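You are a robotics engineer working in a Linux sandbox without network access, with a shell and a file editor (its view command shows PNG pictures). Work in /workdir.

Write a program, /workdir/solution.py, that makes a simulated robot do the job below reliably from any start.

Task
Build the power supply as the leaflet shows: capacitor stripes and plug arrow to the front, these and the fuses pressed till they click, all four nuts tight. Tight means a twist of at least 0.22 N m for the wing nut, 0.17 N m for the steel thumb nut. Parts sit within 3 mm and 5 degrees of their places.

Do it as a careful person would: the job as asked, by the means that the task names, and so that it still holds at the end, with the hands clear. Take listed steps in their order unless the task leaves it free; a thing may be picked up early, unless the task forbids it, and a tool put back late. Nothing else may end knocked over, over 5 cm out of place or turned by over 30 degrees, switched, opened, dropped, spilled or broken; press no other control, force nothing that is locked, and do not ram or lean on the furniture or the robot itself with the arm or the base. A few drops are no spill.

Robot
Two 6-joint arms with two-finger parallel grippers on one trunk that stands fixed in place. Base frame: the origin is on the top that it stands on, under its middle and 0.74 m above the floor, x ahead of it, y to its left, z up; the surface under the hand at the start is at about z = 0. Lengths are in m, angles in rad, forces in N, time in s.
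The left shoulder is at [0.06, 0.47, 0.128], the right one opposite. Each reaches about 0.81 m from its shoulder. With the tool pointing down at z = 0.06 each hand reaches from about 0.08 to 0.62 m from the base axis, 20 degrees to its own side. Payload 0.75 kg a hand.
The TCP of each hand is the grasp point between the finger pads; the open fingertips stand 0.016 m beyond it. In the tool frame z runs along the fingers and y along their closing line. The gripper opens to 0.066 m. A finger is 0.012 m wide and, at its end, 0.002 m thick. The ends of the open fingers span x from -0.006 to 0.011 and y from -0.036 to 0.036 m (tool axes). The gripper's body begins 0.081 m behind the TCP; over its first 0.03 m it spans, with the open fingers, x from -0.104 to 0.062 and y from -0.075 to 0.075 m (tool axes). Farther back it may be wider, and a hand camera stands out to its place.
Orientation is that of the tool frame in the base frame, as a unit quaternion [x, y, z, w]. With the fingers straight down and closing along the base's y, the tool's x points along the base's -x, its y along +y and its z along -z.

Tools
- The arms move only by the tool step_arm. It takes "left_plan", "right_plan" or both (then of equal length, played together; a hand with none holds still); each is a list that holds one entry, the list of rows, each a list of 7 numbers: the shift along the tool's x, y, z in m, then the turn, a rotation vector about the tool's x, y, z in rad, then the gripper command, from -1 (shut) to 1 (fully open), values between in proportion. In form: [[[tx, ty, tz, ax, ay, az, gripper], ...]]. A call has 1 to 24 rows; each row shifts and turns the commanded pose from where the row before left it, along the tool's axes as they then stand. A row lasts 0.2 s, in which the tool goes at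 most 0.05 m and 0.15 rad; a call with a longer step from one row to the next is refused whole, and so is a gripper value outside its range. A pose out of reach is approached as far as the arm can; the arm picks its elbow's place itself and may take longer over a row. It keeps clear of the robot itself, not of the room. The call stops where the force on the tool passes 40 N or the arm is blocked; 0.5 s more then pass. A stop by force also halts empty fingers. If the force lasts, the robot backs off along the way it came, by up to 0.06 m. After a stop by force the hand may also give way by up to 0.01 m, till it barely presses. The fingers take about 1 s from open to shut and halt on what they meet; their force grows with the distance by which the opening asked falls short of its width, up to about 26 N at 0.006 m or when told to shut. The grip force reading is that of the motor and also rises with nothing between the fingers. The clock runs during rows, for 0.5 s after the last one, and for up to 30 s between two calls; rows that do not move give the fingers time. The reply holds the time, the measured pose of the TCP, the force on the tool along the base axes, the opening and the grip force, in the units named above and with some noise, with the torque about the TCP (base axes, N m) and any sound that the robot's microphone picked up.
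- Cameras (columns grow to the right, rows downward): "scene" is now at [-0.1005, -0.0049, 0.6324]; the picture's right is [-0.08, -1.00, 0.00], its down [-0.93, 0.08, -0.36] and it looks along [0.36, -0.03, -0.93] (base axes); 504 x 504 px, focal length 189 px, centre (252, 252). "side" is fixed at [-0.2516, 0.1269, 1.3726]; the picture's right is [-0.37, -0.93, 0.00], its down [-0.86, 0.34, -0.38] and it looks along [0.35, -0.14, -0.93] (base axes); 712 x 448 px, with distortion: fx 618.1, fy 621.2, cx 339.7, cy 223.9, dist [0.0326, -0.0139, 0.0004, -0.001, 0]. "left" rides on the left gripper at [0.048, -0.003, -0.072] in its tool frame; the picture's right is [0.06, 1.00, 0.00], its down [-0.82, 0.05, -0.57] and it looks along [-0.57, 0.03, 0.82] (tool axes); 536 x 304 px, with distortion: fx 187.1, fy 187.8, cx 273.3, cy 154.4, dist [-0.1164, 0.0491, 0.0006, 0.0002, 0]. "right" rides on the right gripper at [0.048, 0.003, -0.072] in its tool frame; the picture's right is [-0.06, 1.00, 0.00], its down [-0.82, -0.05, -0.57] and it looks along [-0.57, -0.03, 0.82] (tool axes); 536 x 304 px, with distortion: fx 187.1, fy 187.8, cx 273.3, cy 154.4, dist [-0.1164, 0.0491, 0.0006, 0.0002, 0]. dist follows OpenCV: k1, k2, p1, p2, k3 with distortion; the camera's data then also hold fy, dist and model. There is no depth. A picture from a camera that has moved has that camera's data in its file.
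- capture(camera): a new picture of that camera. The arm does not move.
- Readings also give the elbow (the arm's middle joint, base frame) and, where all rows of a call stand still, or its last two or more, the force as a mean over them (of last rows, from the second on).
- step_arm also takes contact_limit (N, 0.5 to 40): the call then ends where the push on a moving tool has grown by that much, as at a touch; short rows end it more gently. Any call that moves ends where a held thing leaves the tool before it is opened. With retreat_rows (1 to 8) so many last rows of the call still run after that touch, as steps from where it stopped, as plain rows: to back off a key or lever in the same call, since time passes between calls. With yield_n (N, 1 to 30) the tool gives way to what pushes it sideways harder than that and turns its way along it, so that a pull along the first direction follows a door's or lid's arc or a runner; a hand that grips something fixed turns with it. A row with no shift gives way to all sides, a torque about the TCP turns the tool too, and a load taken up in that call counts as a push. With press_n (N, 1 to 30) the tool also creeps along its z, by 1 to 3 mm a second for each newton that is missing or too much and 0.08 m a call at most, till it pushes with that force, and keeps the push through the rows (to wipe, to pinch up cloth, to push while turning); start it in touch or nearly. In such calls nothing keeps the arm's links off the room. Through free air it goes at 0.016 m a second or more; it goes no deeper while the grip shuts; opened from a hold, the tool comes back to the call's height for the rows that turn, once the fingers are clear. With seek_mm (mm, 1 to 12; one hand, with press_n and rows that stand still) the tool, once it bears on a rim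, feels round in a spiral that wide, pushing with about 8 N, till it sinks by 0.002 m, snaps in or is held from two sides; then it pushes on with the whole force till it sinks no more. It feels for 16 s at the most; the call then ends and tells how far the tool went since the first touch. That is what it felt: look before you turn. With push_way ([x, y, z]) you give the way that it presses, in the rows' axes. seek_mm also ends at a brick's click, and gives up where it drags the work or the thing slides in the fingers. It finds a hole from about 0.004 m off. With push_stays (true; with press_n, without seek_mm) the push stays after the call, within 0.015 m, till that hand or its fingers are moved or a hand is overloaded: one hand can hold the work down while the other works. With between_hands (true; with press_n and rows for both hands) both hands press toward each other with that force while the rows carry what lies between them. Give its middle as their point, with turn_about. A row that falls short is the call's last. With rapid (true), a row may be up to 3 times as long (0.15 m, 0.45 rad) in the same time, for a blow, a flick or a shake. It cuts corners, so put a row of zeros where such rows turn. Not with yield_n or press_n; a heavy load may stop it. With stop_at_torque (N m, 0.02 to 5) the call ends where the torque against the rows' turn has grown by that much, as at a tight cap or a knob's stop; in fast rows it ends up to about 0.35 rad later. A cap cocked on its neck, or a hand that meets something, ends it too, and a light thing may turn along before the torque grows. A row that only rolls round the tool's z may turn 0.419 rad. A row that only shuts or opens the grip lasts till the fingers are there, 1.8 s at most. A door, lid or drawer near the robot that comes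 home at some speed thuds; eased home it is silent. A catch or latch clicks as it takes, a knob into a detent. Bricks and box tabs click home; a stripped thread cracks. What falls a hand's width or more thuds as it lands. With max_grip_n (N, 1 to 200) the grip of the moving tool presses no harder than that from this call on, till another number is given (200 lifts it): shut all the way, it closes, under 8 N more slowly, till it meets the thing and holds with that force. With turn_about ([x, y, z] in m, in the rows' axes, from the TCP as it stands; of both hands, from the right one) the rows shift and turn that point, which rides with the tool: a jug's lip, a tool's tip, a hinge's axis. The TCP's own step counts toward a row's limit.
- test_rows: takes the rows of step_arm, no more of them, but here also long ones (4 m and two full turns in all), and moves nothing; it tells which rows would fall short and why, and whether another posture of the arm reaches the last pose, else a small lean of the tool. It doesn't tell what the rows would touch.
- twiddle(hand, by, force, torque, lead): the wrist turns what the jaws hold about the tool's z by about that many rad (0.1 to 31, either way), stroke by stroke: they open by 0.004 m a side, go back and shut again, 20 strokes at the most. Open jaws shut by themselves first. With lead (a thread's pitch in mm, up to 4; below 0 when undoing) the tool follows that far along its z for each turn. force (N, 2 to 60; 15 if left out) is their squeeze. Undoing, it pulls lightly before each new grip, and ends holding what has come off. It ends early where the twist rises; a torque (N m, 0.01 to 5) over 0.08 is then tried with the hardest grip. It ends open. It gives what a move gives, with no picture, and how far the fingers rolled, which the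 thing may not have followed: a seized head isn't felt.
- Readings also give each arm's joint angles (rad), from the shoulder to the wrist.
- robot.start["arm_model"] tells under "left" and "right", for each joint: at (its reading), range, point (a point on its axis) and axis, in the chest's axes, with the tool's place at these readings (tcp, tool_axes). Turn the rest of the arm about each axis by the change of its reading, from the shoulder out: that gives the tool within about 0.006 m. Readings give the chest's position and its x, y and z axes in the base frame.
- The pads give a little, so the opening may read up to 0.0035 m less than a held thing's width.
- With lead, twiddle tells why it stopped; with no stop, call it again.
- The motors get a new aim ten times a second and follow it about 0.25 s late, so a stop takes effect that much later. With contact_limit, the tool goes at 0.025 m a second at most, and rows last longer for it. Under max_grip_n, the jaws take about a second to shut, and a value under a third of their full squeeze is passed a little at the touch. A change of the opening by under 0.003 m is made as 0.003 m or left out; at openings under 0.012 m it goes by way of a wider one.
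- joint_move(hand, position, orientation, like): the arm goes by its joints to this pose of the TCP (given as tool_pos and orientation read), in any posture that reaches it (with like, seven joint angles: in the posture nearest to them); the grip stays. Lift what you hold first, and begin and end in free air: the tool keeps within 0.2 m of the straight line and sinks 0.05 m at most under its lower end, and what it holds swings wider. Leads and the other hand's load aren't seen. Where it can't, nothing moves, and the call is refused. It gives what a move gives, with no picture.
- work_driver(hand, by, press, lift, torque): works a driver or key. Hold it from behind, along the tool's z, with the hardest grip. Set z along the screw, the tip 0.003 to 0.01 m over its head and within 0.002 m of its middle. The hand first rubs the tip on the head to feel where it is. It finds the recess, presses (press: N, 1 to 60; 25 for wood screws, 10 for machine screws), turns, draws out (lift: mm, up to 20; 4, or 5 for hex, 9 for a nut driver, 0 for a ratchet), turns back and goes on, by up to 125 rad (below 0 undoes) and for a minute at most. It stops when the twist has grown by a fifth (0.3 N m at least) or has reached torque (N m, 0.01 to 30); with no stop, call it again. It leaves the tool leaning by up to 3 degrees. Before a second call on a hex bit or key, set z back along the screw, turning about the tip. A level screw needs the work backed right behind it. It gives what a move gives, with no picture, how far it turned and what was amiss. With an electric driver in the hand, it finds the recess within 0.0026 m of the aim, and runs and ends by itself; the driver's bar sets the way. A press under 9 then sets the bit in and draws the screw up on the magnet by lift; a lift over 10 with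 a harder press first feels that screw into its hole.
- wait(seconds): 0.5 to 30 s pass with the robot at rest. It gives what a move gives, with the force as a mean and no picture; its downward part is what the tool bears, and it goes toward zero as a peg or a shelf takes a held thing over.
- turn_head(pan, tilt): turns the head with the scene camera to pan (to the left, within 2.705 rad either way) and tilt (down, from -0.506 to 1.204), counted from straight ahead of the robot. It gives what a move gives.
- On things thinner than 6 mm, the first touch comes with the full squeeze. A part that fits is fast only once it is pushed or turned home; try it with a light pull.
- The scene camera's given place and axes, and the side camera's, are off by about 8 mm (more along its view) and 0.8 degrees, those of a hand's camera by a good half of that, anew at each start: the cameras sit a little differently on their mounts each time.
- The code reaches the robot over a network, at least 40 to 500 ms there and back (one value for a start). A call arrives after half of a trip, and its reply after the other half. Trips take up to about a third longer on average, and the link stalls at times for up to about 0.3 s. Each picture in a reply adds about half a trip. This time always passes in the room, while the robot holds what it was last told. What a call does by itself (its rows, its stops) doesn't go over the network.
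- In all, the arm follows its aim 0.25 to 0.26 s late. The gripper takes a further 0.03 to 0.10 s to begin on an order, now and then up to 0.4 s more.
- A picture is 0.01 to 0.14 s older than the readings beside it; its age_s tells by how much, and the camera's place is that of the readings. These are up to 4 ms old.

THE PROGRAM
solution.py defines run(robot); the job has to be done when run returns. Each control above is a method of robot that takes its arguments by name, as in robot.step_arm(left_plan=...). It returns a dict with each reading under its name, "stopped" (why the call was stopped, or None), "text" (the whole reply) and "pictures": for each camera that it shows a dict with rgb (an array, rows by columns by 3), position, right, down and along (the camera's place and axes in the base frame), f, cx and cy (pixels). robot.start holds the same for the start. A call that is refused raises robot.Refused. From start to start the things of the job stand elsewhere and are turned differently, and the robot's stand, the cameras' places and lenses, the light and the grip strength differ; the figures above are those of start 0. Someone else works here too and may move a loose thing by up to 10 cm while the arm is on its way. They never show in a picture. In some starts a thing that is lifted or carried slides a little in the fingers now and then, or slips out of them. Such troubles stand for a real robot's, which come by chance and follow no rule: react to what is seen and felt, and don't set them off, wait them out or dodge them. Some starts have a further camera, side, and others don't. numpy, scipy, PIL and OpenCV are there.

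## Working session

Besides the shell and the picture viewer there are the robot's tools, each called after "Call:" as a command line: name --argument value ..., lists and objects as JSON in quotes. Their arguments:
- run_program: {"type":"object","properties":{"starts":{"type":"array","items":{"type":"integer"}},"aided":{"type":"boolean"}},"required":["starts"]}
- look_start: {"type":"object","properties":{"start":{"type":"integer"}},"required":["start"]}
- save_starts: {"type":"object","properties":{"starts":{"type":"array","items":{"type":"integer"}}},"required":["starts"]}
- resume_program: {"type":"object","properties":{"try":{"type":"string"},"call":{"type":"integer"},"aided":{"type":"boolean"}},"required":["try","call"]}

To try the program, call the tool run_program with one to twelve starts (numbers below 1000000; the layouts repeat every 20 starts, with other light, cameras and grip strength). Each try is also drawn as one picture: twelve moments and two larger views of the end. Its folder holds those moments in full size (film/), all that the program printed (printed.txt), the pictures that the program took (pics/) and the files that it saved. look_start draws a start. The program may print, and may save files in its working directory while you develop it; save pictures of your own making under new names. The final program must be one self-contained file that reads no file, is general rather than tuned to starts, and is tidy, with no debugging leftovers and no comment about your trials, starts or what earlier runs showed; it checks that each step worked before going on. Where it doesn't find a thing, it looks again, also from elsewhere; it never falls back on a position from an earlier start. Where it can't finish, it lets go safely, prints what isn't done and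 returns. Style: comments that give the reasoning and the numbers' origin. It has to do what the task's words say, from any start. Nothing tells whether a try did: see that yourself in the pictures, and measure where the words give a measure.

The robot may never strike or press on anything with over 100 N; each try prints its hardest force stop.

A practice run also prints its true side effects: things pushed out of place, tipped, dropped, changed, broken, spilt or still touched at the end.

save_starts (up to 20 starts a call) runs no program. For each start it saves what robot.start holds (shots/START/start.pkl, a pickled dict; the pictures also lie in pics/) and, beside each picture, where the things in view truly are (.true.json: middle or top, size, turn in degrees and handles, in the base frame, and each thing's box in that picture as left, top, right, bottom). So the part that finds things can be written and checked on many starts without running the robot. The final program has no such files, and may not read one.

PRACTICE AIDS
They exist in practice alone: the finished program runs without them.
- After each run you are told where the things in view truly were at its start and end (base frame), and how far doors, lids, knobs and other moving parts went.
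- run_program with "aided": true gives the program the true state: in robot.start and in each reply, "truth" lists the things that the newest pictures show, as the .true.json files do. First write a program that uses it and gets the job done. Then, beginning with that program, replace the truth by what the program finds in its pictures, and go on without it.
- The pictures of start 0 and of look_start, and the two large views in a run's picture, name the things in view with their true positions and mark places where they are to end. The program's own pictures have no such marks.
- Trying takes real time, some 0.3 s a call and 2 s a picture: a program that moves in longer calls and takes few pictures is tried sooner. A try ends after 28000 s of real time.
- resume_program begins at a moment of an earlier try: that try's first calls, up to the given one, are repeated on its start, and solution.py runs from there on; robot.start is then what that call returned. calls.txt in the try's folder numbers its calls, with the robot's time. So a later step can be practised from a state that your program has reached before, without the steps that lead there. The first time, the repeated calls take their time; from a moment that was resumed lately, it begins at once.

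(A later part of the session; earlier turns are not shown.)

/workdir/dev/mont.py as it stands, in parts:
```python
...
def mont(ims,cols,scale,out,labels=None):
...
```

```bash
cd /workdir && cat dev/ba.py && cat dev/ortho.py dev/mont.py
```

```text
"""offline: edge based poses + geometry (mm)"""
import sys;sys.path.insert(0,'/workdir/dev')
from kin0 import *
FX,FY,CX,CY=187.1,187.8,273.3-.5,154.4-.5
K1,K2,P1,P2=-0.1164,0.0491,0.0006,0.0002
def proj(P,k=None):
    fx,fy,cx,cy,k1,k2=(FX,FY,CX,CY,K1,K2) if k is None else k
    z=np.maximum(P[...,2],1e-3);x=P[...,0]/z;y=P[...,1]/z;r=x*x+y*y;d=1+k1*r+k2*r*r
    return np.stack([fx*(x*d+2*P1*x*y+P2*(r+2*x*x))+cx,fy*(y*d+P1*(r+2*y*y)+2*P2*x*y)+cy],-1)
def unproj(u):
    x=cv2.undistortPointsIter(np.array(u,float).reshape(-1,1,2),np.array([[FX,0,CX],[0,FY,CY],[0,0,1]]),np.array([K1,K2,P1,P2,0]),None,None,(3,30,1e-9)).reshape(-1,2)
    return np.c_[x,np.ones(len(x))]
def campose(c):
    R=np.array([c['right'],c['down'],c['along']]).T;U,_,V=np.linalg.svd(R);return U@V,np.array(c['position'])*1e3
CUE=dict(warm=[.7,0,-.7],lum=[.58,.58,.58],dark=[-.58,-.58,-.58],red=[1,0,0],cold=[-.7,0,.7],green=[0,.6,-.8],g=[0,1,0],ng=[0,-1,0])
G0=dict(px0=191,px1=342,py0=-127,py1=97,pz=14,pz0=11,rpad=26,rdisc=23,rsp=6.5,rsph=3,rtn=12,rtnh=2.2,rtr=12,rtrh=3.5,rcap=10,
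 bx0=246,bx1=368,by0=-391,by1=-269,bz=16.6,rbh=3,zpad=17,zsp=19,ztn=19,ztr=33,zcap=45,cap2y=-225,cap2x=337,tx0=151,tx1=376,ty0=-402,ty1=372,tz=10,zsph=19.1,ztnh=19.1,ztrh=33.1,bh=53)
G0.update({'px1': 342.65, 'py0': -126.56, 'py1': 96.61, 'pz': 13.99, 'rpad': 25.99, 'rdisc': 23.23, 'rsp': 6.62, 'rsph': 2.65,'rtnh': 2.43, 'rtr': 13.25, 'rtrh': 3.68, 'rcap': 9.69, 'bx0': 245.94, 'bx1': 368.21, 'by0': -391.18, 'by1': -268.89, 'bz': 16.21, 'zpad': 16.63, 'zsp': 18.81, 'ztr': 32.42, 'zcap': 44.98, 'cap2y': -227.98, 'tx1': 377.38, 'ty1': 374.69, 'tz': 13.38, 'zsph': 18.44, 'ztnh': 19.12, 'ztrh': 32.47})
def seg(a,b,out,cue,only=None): return ('s',np.array(a,float),np.array(b,float),np.array(out,float),cue,only)
def circ(c,r,cue,only=None): return ('c',np.array(c,float),r,None,cue,only)
def model(g):
    class G: pass
    G=G();G.__dict__=g;M={}
    M['pl_back']=seg([G.px1,-103,G.pz],[G.px1,73,G.pz],[1,0,0],'red')
    M['pl_l']=seg([210,G.py1,G.pz],[318,G.py1,G.pz],[0,1,0],'red','back')
    M['pl_r']=seg([210,G.py0,G.pz],[318,G.py0,G.pz],[0,-1,0],'red','back')
    for i,y in enumerate((153,235)): M[f'pad{i}']=circ([327,y,G.zpad],G.rpad,'warm','back');M[f'padb{i}']=circ([327,y,G.zpad],G.rpad,'red','front')
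    for i,x in enumerate((210,320)): M[f'disc{i}']=circ([x,323,G.zpad],G.rdisc,'warm','back');M[f'discb{i}']=circ([x,323,G.zpad],G.rdisc,'red','front')
    for i,y in enumerate((153,240)): M[f'tr{i}']=circ([203,y,G.ztr],G.rtr,'cold');M[f'trh{i}']=circ([203,y,G.ztrh],G.rtrh,'dark')
    for i,(x,y) in enumerate(((235,-223),(235,-175),(280,-223),(280,-175))): M[f'sp{i}']=circ([x,y,G.zsp],G.rsp,'lum');M[f'sph{i}']=circ([x,y,G.zsph],G.rsph,'dark')
    for i,y in enumerate((-173,-227)): M[f'tnh{i}']=circ([185,y,G.ztnh],G.rtnh,'dark')
    M['cap0']=circ([337,-173,G.zcap],G.rcap,'red');M['cap1']=circ([G.cap2x,G.cap2y,G.zcap],G.rcap,'red')
    M['b_f']=seg([G.bx0,-388,G.bz],[G.bx0,-272,G.bz],[-1,0,0],'green','back');M['b_b']=seg([G.bx1,-388,G.bz],[G.bx1,-272,G.bz],[1,0,0],'green','back')
    M['b_l']=seg([249,G.by1,G.bz],[365,G.by1,G.bz],[0,1,0],'green','back');M['b_r']=seg([249,G.by0,G.bz],[365,G.by0,G.bz],[0,-1,0],'green','back')
    M['t_b']=seg([G.tx1,-390,G.tz],[G.tx1,360,G.tz],[1,0,0],'cold')
    M['t_l']=seg([165,G.ty1,G.tz],[365,G.ty1,G.tz],[0,1,0],'cold','back')
    return M
def geom(m,t):
    if m[0]=='s': d=m[2]-m[1];return m[1]+t[:,None]*d,np.tile(d/np.linalg.norm(d),(len(t),1)),np.tile(m[3],(len(t),1))
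    N=np.c_[np.cos(t),np.sin(t),0*t];return m[1]+m[2]*N,np.c_[-N[:,1],N[:,0],0*t],N
def fingermask(im):
    v=cv2.GaussianBlur(im.max(2),(0,0),1);m=((v<62)&((im[...,2]-im[...,0])<16)).astype(np.uint8)
    m=cv2.morphologyEx(m,cv2.MORPH_OPEN,np.ones((3,3)))
    n,l=cv2.connectedComponents(m);k=np.unique(l[200:]);m=np.isin(l,k[k>0]).astype(np.uint8)
    return cv2.dilate(m,np.ones((9,9)))
def measure(im,mask,R,c,M,rng):
    out=[]
    for k,m in M.items():
        t=np.linspace(0,1,int(np.linalg.norm(m[2]-m[1])/3)+2) if m[0]=='s' else np.linspace(0,2*np.pi,int(12+m[2]*1.5),endpoint=False)
        P,T,N=geom(m,t);Pc=(P-c)@R;u=proj(Pc)
        ok=(Pc[:,2]>20)&(u[:,0]>4)&(u[:,0]<531)&(u[:,1]>4)&(u[:,1]<299)&(np.linalg.norm(Pc,axis=1)<330)
        f=((c-P)*N).sum(1)
        if m[5]=='back':ok&=f<0
        if m[5]=='front':ok&=f>0
        ok[ok]&=mask[u[ok,1].astype(int),u[ok,0].astype(int)]==0
        if ok.sum()<5:continue
        t,Pc,u,T,N=t[ok],Pc[ok],u[ok],T[ok],N[ok]
        d=proj(Pc+.01*T@R)-u;n=np.c_[d[:,1],-d[:,0]];n/=np.linalg.norm(n,axis=1)[:,None];n*=np.sign(((proj(Pc+.01*N@R)-u)*n).sum(1))[:,None]
        s=np.arange(-rng-2,rng+2.01,.5);xy=(u[:,None]+n[:,None]*s[None,:,None]).astype(np.float32)
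        pr=cv2.remap(im,xy[...,0],xy[...,1],cv2.INTER_CUBIC,borderMode=cv2.BORDER_REPLICATE)@np.array(CUE[m[4]],float)
        g=np.maximum(pr[:,:-2]-pr[:,2:],0);s=s[1:-1]
        j=np.argmax((g*np.exp(-.5*(s/rng)**2))[:,3:-3],1)+3;ii=np.arange(len(j))
        w=g[ii[:,None],j[:,None]+np.arange(-3,4)];pk=w.max(1);w=np.maximum(w-.4*pk[:,None],0)+1e-9
        e=(w*s[j[:,None]+np.arange(-3,4)]).sum(1)/w.sum(1);ok=pk>7
        if ok.sum()>=5: out.append((k,t[ok],(u+n*e[:,None])[ok],n[ok]))
    return out
def resid(obs,M,R,c,k=None):
    P=np.vstack([geom(M[o[0]],o[1])[0] for o in obs]);return ((proj((P-c)@R,k)-np.vstack([o[2] for o in obs]))*np.vstack([o[3] for o in obs])).sum(1)
def jac(obs,M,R,c,k=None):
    P=np.vstack([geom(M[o[0]],o[1])[0] for o in obs]);n=np.vstack([o[3] for o in obs]);u=proj((P-c)@R,k)
    g=np.stack([((proj((P+e*.01-c)@R,k)-u)*n).sum(1)*100 for e in np.eye(3)],1)
    return ((u-np.vstack([o[2] for o in obs]))*n).sum(1),np.c_[-g,-np.cross(P-c,g)]
def fit(im,mask,R0,c0,M,S,rngs=(14,9,6,4,3,2,2)):
    R,c=R0.copy(),c0.copy();Si=np.linalg.inv(S)
    for rng in rngs:
        obs=measure(im,mask,R,c,M,rng)
        if not obs:return None
        for it in range(4):
            r,J=jac(obs,M,R,c);sg=rng/(2,3,5,6)[it];w=1/(1+(r/sg)**2)**2/sg**2/2
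            x=np.r_[c-c0,log(R@R0.T)];H=J.T@(J*w[:,None])
            d=-np.linalg.solve(H+Si,J.T@(w*r)+Si@x);c=c+d[:3];R=exp(d[3:])@R
    r=resid(obs,M,R,c)
    return R,c,H,obs,(abs(r)<.6).sum(),len(r)
def draw(im,R,c,M,sc=2):
    o=cv2.resize(im.astype(np.uint8)[...,::-1],None,fx=sc,fy=sc,interpolation=cv2.INTER_CUBIC)
    for m in M.values():
        P=geom(m,np.linspace(0,1 if m[0]=='s' else 6.283,40))[0];Pc=(P-c)@R;u=(proj(Pc)+.5)*sc-.5
        for p in u[Pc[:,2]>20]:
            if 0<=p[0]<o.shape[1]-1 and 0<=p[1]<o.shape[0]-1:o[int(p[1]+.5),int(p[0]+.5)]=(255,0,255)
    return np.ascontiguousarray(o[::-1,::-1])
class Cal:
    """kinematic error model"""
    def __init__(s,st,h):
        s.K=Kin(st,h);s.h=h
        R,c=campose(st['pictures'][h]);p=np.array(st[h+'_tool_pos'])*1e3;Rt=s.K.R0
        sg=1 if h=='left' else -1
        s.Rm=Rot.from_quat(st[h+'_orientation']).as_matrix().T@R;s.cm=Rot.from_quat(st[h+'_orientation']).as_matrix().T@(c-p)
    def q(s,e):
        R,c=campose(e['pic']);Rt=R@s.Rm.T;return s.K.ik((c-Rt@s.cm)/1e3,Rt,np.array(e['o'][s.h+'_joint angles'])[J6])
    def tau(s,q):
        p,R,J=s.K.fk(q);P,A=s.K.P,s.K.A
        ms=[(1,.8,P[1]*.3+P[2]*.7),(2,.5,(P[2]+P[4])/2),(3,.3,P[4]*.8+P[2]*.2),(4,.7,p-R[:,2]*.12)]
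        return np.array([sum(m*9.81*np.cross(c-P[i],[0,0,-1])@A[i] for j,m,c in ms if j>=i) for i in range(6)])
    def pose(s,q,x,tau=None):
        p,R,J=s.K.fk(q+x[:6]);B=exp(x[15:18]);b=s.K.P[1]*1e3
        return B@R@exp(x[9:12])@s.Rm,B@(p*1e3+R@(s.cm+x[6:9])-b)+b+x[12:15]
    def lin(s,q,x):
        tau=0;R,c=s.pose(q,x,tau);J=[]
        for e in np.eye(len(x)):
            R1,c1=s.pose(q,x+e*1e-5,tau);J.append(np.r_[c1-c,log(R1@R.T)]*1e5)
        return R,c,np.array(J).T
SIG=np.r_[.015,.008,.006,.04,.04,.04,4,4,6,[.006]*3,8,4,2,.006,.006,0]+1e-6
def track(path,h,M,verbose=False):
    st,L=pickle.load(open(path,'rb'));C=Cal(st,h);x=np.zeros(18);S=np.diag(SIG**2);res=[]
    caps=[e for e in L if e['h']==h and e['kind']=='cap']
    Q=np.diag([.2]*3+[.001]*3)**2
    for ps in range(2):
      res=[]
      for i,e in enumerate(caps if ps else [e for e in caps if e['tag'] in('finger','rand','geo')][4:]):
        im=e['pic']['rgb'].astype(np.float32);mask=fingermask(im);q=C.q(e);R,c,J=C.lin(q,x);Sp=J@S@J.T+Q
        if ps==0 and i<3:
            rg=np.random.default_rng(0);fs=[]
            for k in range(30 if i==0 else 8):
                d=rg.multivariate_normal(np.zeros(6),Sp)*.6;fs.append(fit(im,mask,exp(d[3:])@R,c+d[:3],M,Sp))
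            f=max([f for f in fs if f],key=lambda f:f[4])
        else: f=fit(im,mask,R,c,M,Sp*4,(6,4,3,2,2) if ps==0 else (4,3,2,2))
        if ps==1 and (f is None or f[4]<.5*f[5] or f[4]<50): f=(R,c,np.zeros((6,6)),[],1,1)
        elif f is None or f[4]<.5*f[5] or f[4]<50:
            if verbose:print('bad',ps,i,f and f[4:])
            continue
        if ps==0:
            Kg=S@J.T@np.linalg.inv(Sp+np.linalg.inv(f[2]+np.eye(6)*1e-6));x=x+Kg@np.r_[f[1]-c,log(f[0]@R.T)];S=S-Kg@J@S
        res.append(dict(i=i,x=x,Rk=R,ck=c,R=f[0],c=f[1],H=f[2],obs=f[3],q=q,e=e,n=f[4:],C=C))
    print(path,h,len(res),len(caps),'inl',np.mean([r['n'][0]/r['n'][1] for r in res]).round(2),x[:6]*1e3,x[6:9],x[9:12]*1e3,x[13:17]*1e3,flush=True)
    return res
def geoba(rs,g,modelf,free,its=4,movecam=True,sg=.5,prior=3.):
    g=dict(g);g00=dict(g)
    for it in range(its):
        M=modelf(g);Ms=[modelf({**g,k:g[k]+.01}) for k in free]
        dep={n:[i for i,m in enumerate(Ms) if any(np.any(np.asarray(a)!=np.asarray(b)) for a,b in zip(m[n][1:3],M[n][1:3]))] for n in M}
        H=np.eye(len(free))/prior**2;b=np.array([g[k]-g00[k] for k in free])/prior**2;keep=[];allr=[]
        for r in rs:
            if not r['obs']: keep.append(None);continue
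            e,J=jac(r['obs'],M,r['R'],r['c']);Jg=np.zeros((len(e),len(free)));a=0
            for o in r['obs']:
                n=len(o[1]);P=geom(M[o[0]],o[1])[0]
                for i in dep[o[0]]:Jg[a:a+n,i]=-((geom(Ms[i][o[0]],o[1])[0]-P)*J[a:a+n,:3]).sum(1)*100
                a+=n
            s_=sg*(3 if it==0 else 1.5 if it==1 else 1)
            w=1/(1+(e/s_)**2)**2/sg**2;A=J.T@(J*w[:,None])+np.diag([.1]*3+[1e3]*3)*(1 if movecam else 1e12);B=J.T@(Jg*w[:,None]);bc=J.T@(w*e);Ai=np.linalg.inv(A)
            H+=Jg.T@(Jg*w[:,None])-B.T@Ai@B;b+=Jg.T@(w*e)-B.T@Ai@bc;keep.append((Ai,B,bc));allr.append(e)
        d=-np.linalg.solve(H,b)
        for k,x in zip(free,d):g[k]=float(g[k]+x)
        for r,kp in zip(rs,keep):
            if kp: dc=-kp[0]@(kp[2]+kp[1]@d);r['c']=r['c']+dc[:3];r['R']=exp(dc[3:])@r['R']
    print('mad',np.median(abs(np.concatenate(allr)))*1.48)
    return g
import sys;sys.path.insert(0,'/workdir/dev')
from ba import *
def ortho(rs,o,ex,ey,rx,ry,res,maxd=190,mincos=.5,grid=10,side=0):
    """plane o + a*ex + b*ey ; a to the right from rx[0] to rx[1], b downward from ry[0] to ry[1]"""
    a=np.arange(rx[0],rx[1],res*np.sign(rx[1]-rx[0]));b=np.arange(ry[0],ry[1],res*np.sign(ry[1]-ry[0]));ex,ey=np.array(ex,float),np.array(ey,float)
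    P=(np.array(o,float)+a[None,:,None]*ex+b[:,None,None]*ey).astype(np.float32);n=np.cross(ex,ey);S=0;W=0;mid=P.mean((0,1))
    for r in rs:
        if np.linalg.norm(mid-r['c'])>maxd or abs((r['c']-mid)@n)/np.linalg.norm(mid-r['c'])<mincos or side*((r['c']-mid)@n)<0:continue
        Pc=(P-r['c'])@r['R'];u=proj(Pc).astype(np.float32);im=r['e']['pic']['rgb'].astype(np.float32)
        if 'mask' not in r:r['mask']=fingermask(im)
        w=cv2.remap(cv2.blur(1-r['mask'].astype(np.float32),(5,5)),u[...,0],u[...,1],cv2.INTER_LINEAR)*(Pc[...,2]>20)/np.linalg.norm(Pc,axis=2)**4*1e8
        S=S+cv2.remap(im,u[...,0],u[...,1],cv2.INTER_CUBIC,borderMode=cv2.BORDER_REPLICATE)*w[...,None];W=W+w
    im=S/(W[...,None]+1e-9);im=np.clip(255*(np.maximum(im,0)/255)**.75,0,255).astype(np.uint8)[...,::-1].copy()
    for v in np.arange(np.ceil(min(rx)/grid)*grid,max(rx),grid):
        k=np.argmin(abs(a-v));im[::5,k]=(0,255,255);cv2.putText(im,f'{v:.0f}',(k-8,10),0,.38,(0,255,255))
    for v in np.arange(np.ceil(min(ry)/grid)*grid,max(ry),grid):
        k=np.argmin(abs(b-v));im[k,::5]=(0,255,255);cv2.putText(im,f'{v:.0f}',(0,k+4),0,.38,(0,255,255))
    return im
import sys,cv2,numpy as np
def mont(ims,cols,scale,out,labels=None):
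    o=[]
    for i,im in enumerate(ims):
        im=cv2.resize(im,None,fx=scale,fy=scale,interpolation=cv2.INTER_CUBIC if scale>1 else cv2.INTER_AREA)
        if labels: cv2.putText(im,str(labels[i]),(4,16),0,0.55,(0,255,255),1,cv2.LINE_AA)
        o.append(im)
    H=max(i.shape[0] for i in o);W=max(i.shape[1] for i in o)
    o=[np.pad(i,((0,H-i.shape[0]),(0,W-i.shape[1]),(0,0))) for i in o]
    while len(o)%cols:o.append(np.zeros_like(o[0]))
    cv2.imwrite(out,np.vstack([np.hstack(o[i:i+cols]) for i in range(0,len(o),cols)]))
if __name__=='__main__':
    out,cols,scale=sys.argv[1],int(sys.argv[2]),float(sys.argv[3])
    mont([cv2.imread(f) for f in sys.argv[4:]],cols,scale,out,[f.split('/')[-1][:-4] for f in sys.argv[4:]])
```

View /workdir/start0/pics/000_scene.png

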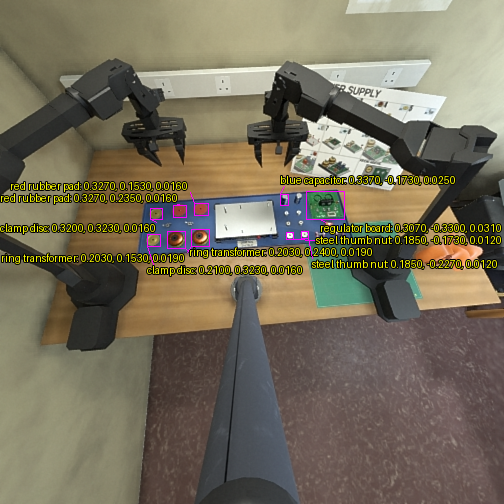

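```bash
cd /workdir && cat solution.py | head -120; ls shots/0 shots/0/pics; python3 -c "
import pickle
s=pickle.load(open('shots/0/start.pkl','rb'))
print(s.keys()); print(s['text']); print(s['arm_model']); print({k:{a:b for a,b in v.items() if a!='rgb'} for k,v in s['pictures'].items()})"
```

```text
import numpy as np, time, pickle
from scipy.spatial.transform import Rotation as Rot
DOWN=np.diag([-1.,1,-1])
def Rz(a): return Rot.from_rotvec([0,0,a]).as_matrix()
def Ry(a): return Rot.from_rotvec([0,a,0]).as_matrix()
def Rx(a): return Rot.from_rotvec([a,0,0]).as_matrix()
LOG=[]
class Arm:
    def __init__(s,robot,h):
        s.r=robot; s.h=h; s.upd(robot.start); s.cp,s.cR=s.p.copy(),s.R.copy(); s.g=1
    def upd(s,o):
        s.o=o; s.p=np.array(o[s.h+'_tool_pos']); s.R=Rot.from_quat(o[s.h+'_orientation']).as_matrix()
    def rec(s,kind,**k):
        LOG.append(dict(kind=kind,h=s.h,cp=s.cp.copy(),cR=s.cR.copy(),g=s.g,o={a:b for a,b in s.o.items() if a not in('pictures','truth')},**k))
    def jm(s,p,R):
        o=s.r.joint_move(hand=s.h,position=[float(x) for x in p],orientation=[float(x) for x in Rot.from_matrix(R).as_quat()]); s.upd(o); s.cp,s.cR=np.array(p,float),R; s.rec('jm'); return o
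    def go(s,p,R,g=None,hold=0,**kw):
        if g is not None: s.g=g
        p=np.array(p,float)
        rv=Rot.from_matrix(s.cR.T@R).as_rotvec()
        n=int(max(1,np.ceil(np.linalg.norm(p-s.cp)/0.04),np.ceil(np.linalg.norm(rv)/0.145)))
        rows=[];Rc=s.cR
        for i in range(n):
            rows.append([*map(float,Rc.T@(p-s.cp)/n),*map(float,rv/n),s.g]); Rc=Rc@Rot.from_rotvec(rv/n).as_matrix()
        rows+=[[0,0,0,0,0,0,s.g]]*hold
        for i in range(0,len(rows),24):
            o=s.r.step_arm(**{s.h+'_plan':[rows[i:i+24]]},**kw); s.upd(o)
        s.cp,s.cR=p,R
        s.rec('go')
        if o['stopped']: print(s.h,'go',p,'stopped',o['stopped'])
        return o
    def cap(s,**k):
        o=s.r.capture(camera=s.h); s.rec('cap',pic=o['pictures'][s.h],**k)
import numpy as np,pickle,cv2
from scipy.spatial.transform import Rotation as Rot
np.set_printoptions(precision=3,suppress=True,linewidth=170)
J6=[0,1,3,4,5,6]
def exp(w): return cv2.Rodrigues(np.asarray(w,float))[0]
def log(R): return Rot.from_matrix(R).as_rotvec()
class Kin:
    def __init__(s,start,h):
        m=start['arm_model'][h]; c=np.array([0,0,0.128])
        s.q0=np.array(m['at'])[J6]; s.pt=np.array(m['point'])[J6]+c; s.ax=np.array(m['axis'])[J6]; s.ax/=np.linalg.norm(s.ax,axis=1)[:,None]
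        s.p0=np.array(m['tcp'])+c; s.R0=Rot.from_matrix(np.array(m['tool_axes']).T).as_matrix()
    def fk(s,q):
        R=np.eye(3);t=np.zeros(3);A=[];P=[]
        for i in range(6):
            A.append(R@s.ax[i]);P.append(R@s.pt[i]+t)
            Ri=exp(s.ax[i]*(q[i]-s.q0[i])); t=t+R@(s.pt[i]-Ri@s.pt[i]); R=R@Ri
        p=R@s.p0+t;A=np.array(A);P=np.array(P)
        s.A,s.P=A,P
        return p,R@s.R0,np.vstack([np.cross(A,p-P).T,A.T])
    def ik(s,p,R,q):
        q=np.array(q,float)
        for _ in range(8):
            p1,R1,J=s.fk(q); q+=np.linalg.solve(J,np.r_[p-p1,log(R@R1.T)])
        return q
def run(robot):
    A={h:Arm(robot,h) for h in('left','right')}
    for h,sg in(('left',1),('right',-1)):
        o=A[h].jm([0.27,sg*0.27,0.2],DOWN)
    def look(a,t,yaw,tilt,z,back=0.0):
        R=Rz(yaw)@Ry(-tilt)@DOWN
        cam=R@[0.048,0,-0.072]; d=R@[-0.33,0,0.944]
        p=np.array([0,0,z])+cam; p=p+d*(t[2]-p[2])/d[2]
        p=np.array([t[0]-p[0],t[1]-p[1],z])
        a.go([*a.cp[:2],max(a.cp[2],0.1)],a.cR)
        a.go([*p[:2],max(z,0.1)],R); a.go(p,R,hold=2); a.cap(tag='geo')
    for h,sg in(('left',1),('right',-1)):
        a=A[h];K=Kin(robot.start,h)
        a.go([0.27,sg*0.03,0.16],DOWN,hold=2)
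        for g in(-1,-0.5,0,0.5,1):
            a.go(a.cp,a.cR,g,hold=1); a.cap(tag='finger')
        for y,yaw,tl in((.06,.6,-.2),(.1,-.6,0),(.15,0,-.3),(.2,-1.3,-.2),(.25,.5,0),(.2,0,.2)):
            a.go([.27,sg*y,.14],Rz(sg*yaw)@Ry(-tl)@DOWN,hold=2);a.cap(tag='rand')
        if h=='left':
            V=[((.268,.195,.015),0,0,.068),((.268,.195,.015),-1.5,0,.05),((.268,.195,.015),-1.5,.5,.05),((.268,.195,.015),0,.5,.065),((.203,.153,.02),0,.5,.06),
               ((.327,.153,.015),-.8,.6,.05),((.227,.057,.03),-1.5,.5,.065),((.303,.057,.03),-1.2,.5,.06),((.303,.057,.03),0,.2,.085),((.227,.057,.03),0,.4,.085),((.212,0,.02),-.5,.3,.09),((.212,0,.02),0,0,.07)]
        else:
            V=[((.183,-.29,.015),0,0,.05),((.183,-.33,.015),0,.4,.055),((.2,-.3,.015),-1.4,.4,.055),((.2,-.3,.015),-1.4,0,.055),((.215,-.323,.02),0,0,.06),((.27,-.33,.02),0,.4,.06),((.283,-.33,.02),0,0,.06),
               ((.283,-.32,.02),-1.5,0,.075),((.29,-.32,.02),-1.5,.55,.075),((.335,-.33,.02),0,-.4,.08),((.335,-.33,.02),-2,0,.08),((.337,-.2,.02),0,.5,.06),((.185,-.2,.015),0,.45,.05),
               ((.212,-.106,.025),1.2,.4,.06),((.318,-.106,.025),0,.35,.075),((.212,-.106,.025),0,.5,.07),((.318,0,.025),.5,.3,.065),((.212,0,.025),1.2,.2,.07)]
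        for v in V: look(a,*v)
        a.go([*a.cp[:2],.12],a.cR)
        c=np.array([0.265,0.02 if h=='left' else -0.053,0.10])
        a.jm(c,DOWN)
        q=K.ik(c,DOWN,np.array(a.o[h+'_joint angles'])[J6])
        st=np.array([1,3,2,1.5,1.5,1.5])*1e-3
        for k in [*range(1,9),*range(7,-9,-1),*range(-7,9),0]:
            p,R,_=K.fk(q+k*st); a.go(p,R); LOG[-1]['tag']='step'
        a.go(c,Rz(sg*-1.57)@DOWN,g=-1)
        for i,z in enumerate((.06,.05,.04,.035,.03,.025,.02,.015,.01,.005,0,-.01,0,.01,.02,.03,.04,.05,.06)):
            a.go([*c[:2],z],a.cR,hold=3);LOG[-1]['tag']='press';a.cap(tag='press')
        a.go([*c[:2],.15],a.cR)
        a.go([0.27,sg*0.27,0.2],DOWN)
    pickle.dump((robot.start,LOG),open('log.pkl','wb'))
shots/0:
pics
start.pkl

shots/0/pics:
000_left.json
000_left.png
000_left.true.json
000_right.json
000_right.png
000_right.true.json
000_scene.json
000_scene.png
000_scene.true.json
000_side.json
000_side.png
000_side.true.json
dict_keys(['stopped', 'text', 'time_s', 'left_tool_pos', 'left_orientation', 'left_contact_force', 'left_torque', 'left_grip_width', 'left_gripper_force', 'left_joint angles', 'left_elbow', 'right_tool_pos', 'right_orientation', 'right_contact_force', 'right_torque', 'right_grip_width', 'right_gripper_force', 'right_joint angles', 'right_elbow', 'chest position', 'chest axes', 'head pan, tilt', 'pictures', 'arm_model'])
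time_s: 0.0
left_tool_pos: [0.3677, 0.1978, 0.2188]
left_orientation: [0.002, 1.0, 0.005, -0.005]
left_contact_force: [-0.1, 0.1, 0.7]
left_torque: [0.02, 0.0, 0.01]
left_grip_width: 0.0659
left_gripper_force: 0.1
left_joint angles: [0.724, 0.185, 0.0, 1.365, 0.0, 1.607, 0.719]
left_elbow: [0.145, 0.3949, 0.4118]
right_tool_pos: [0.3343, -0.1129, 0.2182]
right_orientation: [-0.002, 1.0, -0.007, -0.005]
right_contact_force: [0.0, 0.6, -0.7]
right_torque: [0.02, -0.02, -0.02]
right_grip_width: 0.0659
right_gripper_force: 0.1
right_joint angles: [0.916, 0.335, 0.0, 1.148, 0.002, 1.676, 0.911]
right_elbow: [0.1541, -0.3469, 0.392]
chest position: [0.0001, 0.0001, 0.1279]
chest axes: [[1.0, -0.0004, 0.0], [0.0004, 1.0, 0.0], [0.0, 0.0, 1.0]]
head pan, tilt: [-0.082, 1.201]
{'left': {'at': [0.72431, 0.18448, 0.0, 1.36432, -0.00017, 1.60832, 0.7196], 'range': [[-3.05433, 3.05433], [-1.81514, 1.22173], [0.0, 0.0], [0.03491, 3.10669], [-3.05433, 3.05433], [-1.8326, 2.19911], [-3.05433, 3.05433]], 'point': [[0.06, 0.47, -0.048], [0.06, 0.47, 0.0], [0.06, 0.47, 0.0], [0.1451, 0.3947, 0.284], [0.2948, 0.2622, 0.2884], [0.3697, 0.196, 0.2906], [0.3685, 0.1971, 0.1859]], 'axis': [[0.0, 0.0, -1.0], [0.6626, 0.7489, 0.0], [0.0, 0.0, 0.0], [0.6626, 0.7489, 0.0], [-0.7488, 0.6625, -0.022], [0.6626, 0.749, 0.0002], [0.0115, -0.0104, 0.9999]], 'slides': [False, False, False, False, False, False, False], 'tcp': [0.3675, 0.1981, 0.0909], 'tool_axes': [[-0.9999, 0.0039, 0.0107], [0.004, 0.9999, 0.0104], [-0.0107, 0.0104, -0.9999]]}, 'right': {'at': [0.91595, 0.33493, 0.0, 1.14843, 0.00105, 1.67569, 0.91124], 'range': [[-3.05433, 3.05433], [-1.81514, 1.22173], [0.0, 0.0], [0.03491, 3.10669], [-3.05433, 3.05433], [-1.8326, 2.19911], [-3.05433, 3.05433]], 'point': [[0.06, -0.47, -0.048], [0.06, -0.47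, 0.0], [0.06, -0.47, 0.0], [0.1543, -0.3472, 0.2638], [0.2757, -0.1892, 0.2812], [0.3364, -0.1102, 0.29], [0.3352, -0.1116, 0.1852]], 'axis': [[0.0, 0.0, 1.0], [-0.7931, 0.6091, 0.0], [0.0, 0.0, 0.0], [-0.7931, 0.6091, 0.0], [0.6068, 0.7901, 0.0872], [-0.7931, 0.609, 0.001], [-0.0116, -0.0133, -0.9998]], 'slides': [False, False, False, False, False, False, False], 'tcp': [0.3341, -0.1128, 0.0902], 'tool_axes': [[-0.9999, -0.0038, 0.0108], [-0.0039, 0.9999, -0.0133], [-0.0108, -0.0133, -0.9999]]}}
{'scene': {'position': array([-0.1005, -0.0049,  0.6324]), 'right': array([-0.0827, -0.9966,  0.    ]), 'down': array([-0.9288,  0.0771, -0.3624]), 'along': array([ 0.3611, -0.03  , -0.932 ]), 'f': 188.8, 'cx': 252.0, 'cy': 252.0, 'age_s': 0.047}, 'right': {'position': array([ 0.2876, -0.1097,  0.2896]), 'right': array([ 0.0564,  0.9983, -0.0126]), 'down': array([ 0.8236, -0.0394,  0.5658]), 'along': array([ 0.5643, -0.0422, -0.8244]), 'f': 187.1, 'cx': 273.3, 'cy': 154.4, 'fy': 187.8, 'dist': array([-0.1164,  0.0491,  0.0006,  0.0002,  0.    ]), 'model': 'radial', 'age_s': 0.021}, 'left': {'position': array([0.3212, 0.1942, 0.2914]), 'right': array([-0.0551,  0.9984,  0.0123]), 'down': array([0.8236, 0.0384, 0.5659]), 'along': array([ 0.5645,  0.0414, -0.8244]), 'f': 187.1, 'cx': 273.3, 'cy': 154.4, 'fy': 187.8, 'dist': array([-0.1164,  0.0491,  0.0006,  0.0002,  0.    ]), 'model': 'radial', 'age_s': 0.045}, 'side': {'position': array([-0.2516,  0.1269,  1.3726]), 'right': array([-0.3693, -0.9293,  0.    ]), 'down': array([-0.86  ,  0.3418, -0.3789]), 'along': array([ 0.3522, -0.14  , -0.9254]), 'f': 618.1, 'cx': 339.7, 'cy': 223.9, 'fy': 621.2, 'dist': array([ 0.0326, -0.0139,  0.0004, -0.001 ,  0.    ]), 'model': 'radial', 'age_s': 0.059}}
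```

```bash
cd /workdir && export OMP_NUM_THREADS=1 OPENBLAS_NUM_THREADS=1 && cat > /tmp/v1.py <<'E'
import sys;sys.path.insert(0,'/workdir/dev')
from ba import *
from mont import mont
A=pickle.load(open('dev/A3.pkl','rb'))
print({k:len(v) for k,v in A.items()})
for h in('left','right'):
    k=[k for k in A if k[2]==h and '6' in str(k[0])][0]
    rs=[r for r in A[k] if r['e']['tag']=='geo']
    mont([np.ascontiguousarray(r['e']['pic']['rgb'][::-1,::-1,::-1]) for r in rs],3,1,f'/tmp/geo_{h}.png',list(range(len(rs))))
E
python3 /tmp/v1.py; ls runs/002_start1/* runs/003_start0/pics | head -40
```

```text
{(5, 0, 'left'): 59, (5, 0, 'right'): 59, (5, 1, 'left'): 59, (5, 1, 'right'): 59, (5, 2, 'left'): 59, (5, 2, 'right'): 59, (5, 3, 'left'): 59, (5, 3, 'right'): 59, (6, 1, 'left'): 42, (6, 1, 'right'): 48, (6, 3, 'left'): 42, (6, 3, 'right'): 48, (6, 4, 'left'): 42, (6, 4, 'right'): 48}
runs/002_start1/pics:
000_left.json
000_left.png
000_right.json
000_right.png
000_scene.json
000_scene.png
000_side.json
000_side.png

runs/003_start0/pics:
000_left.json
000_left.png
000_right.json
000_right.png
000_scene.json
000_scene.png
000_side.json
000_side.png
002_right.json
002_right.png
```

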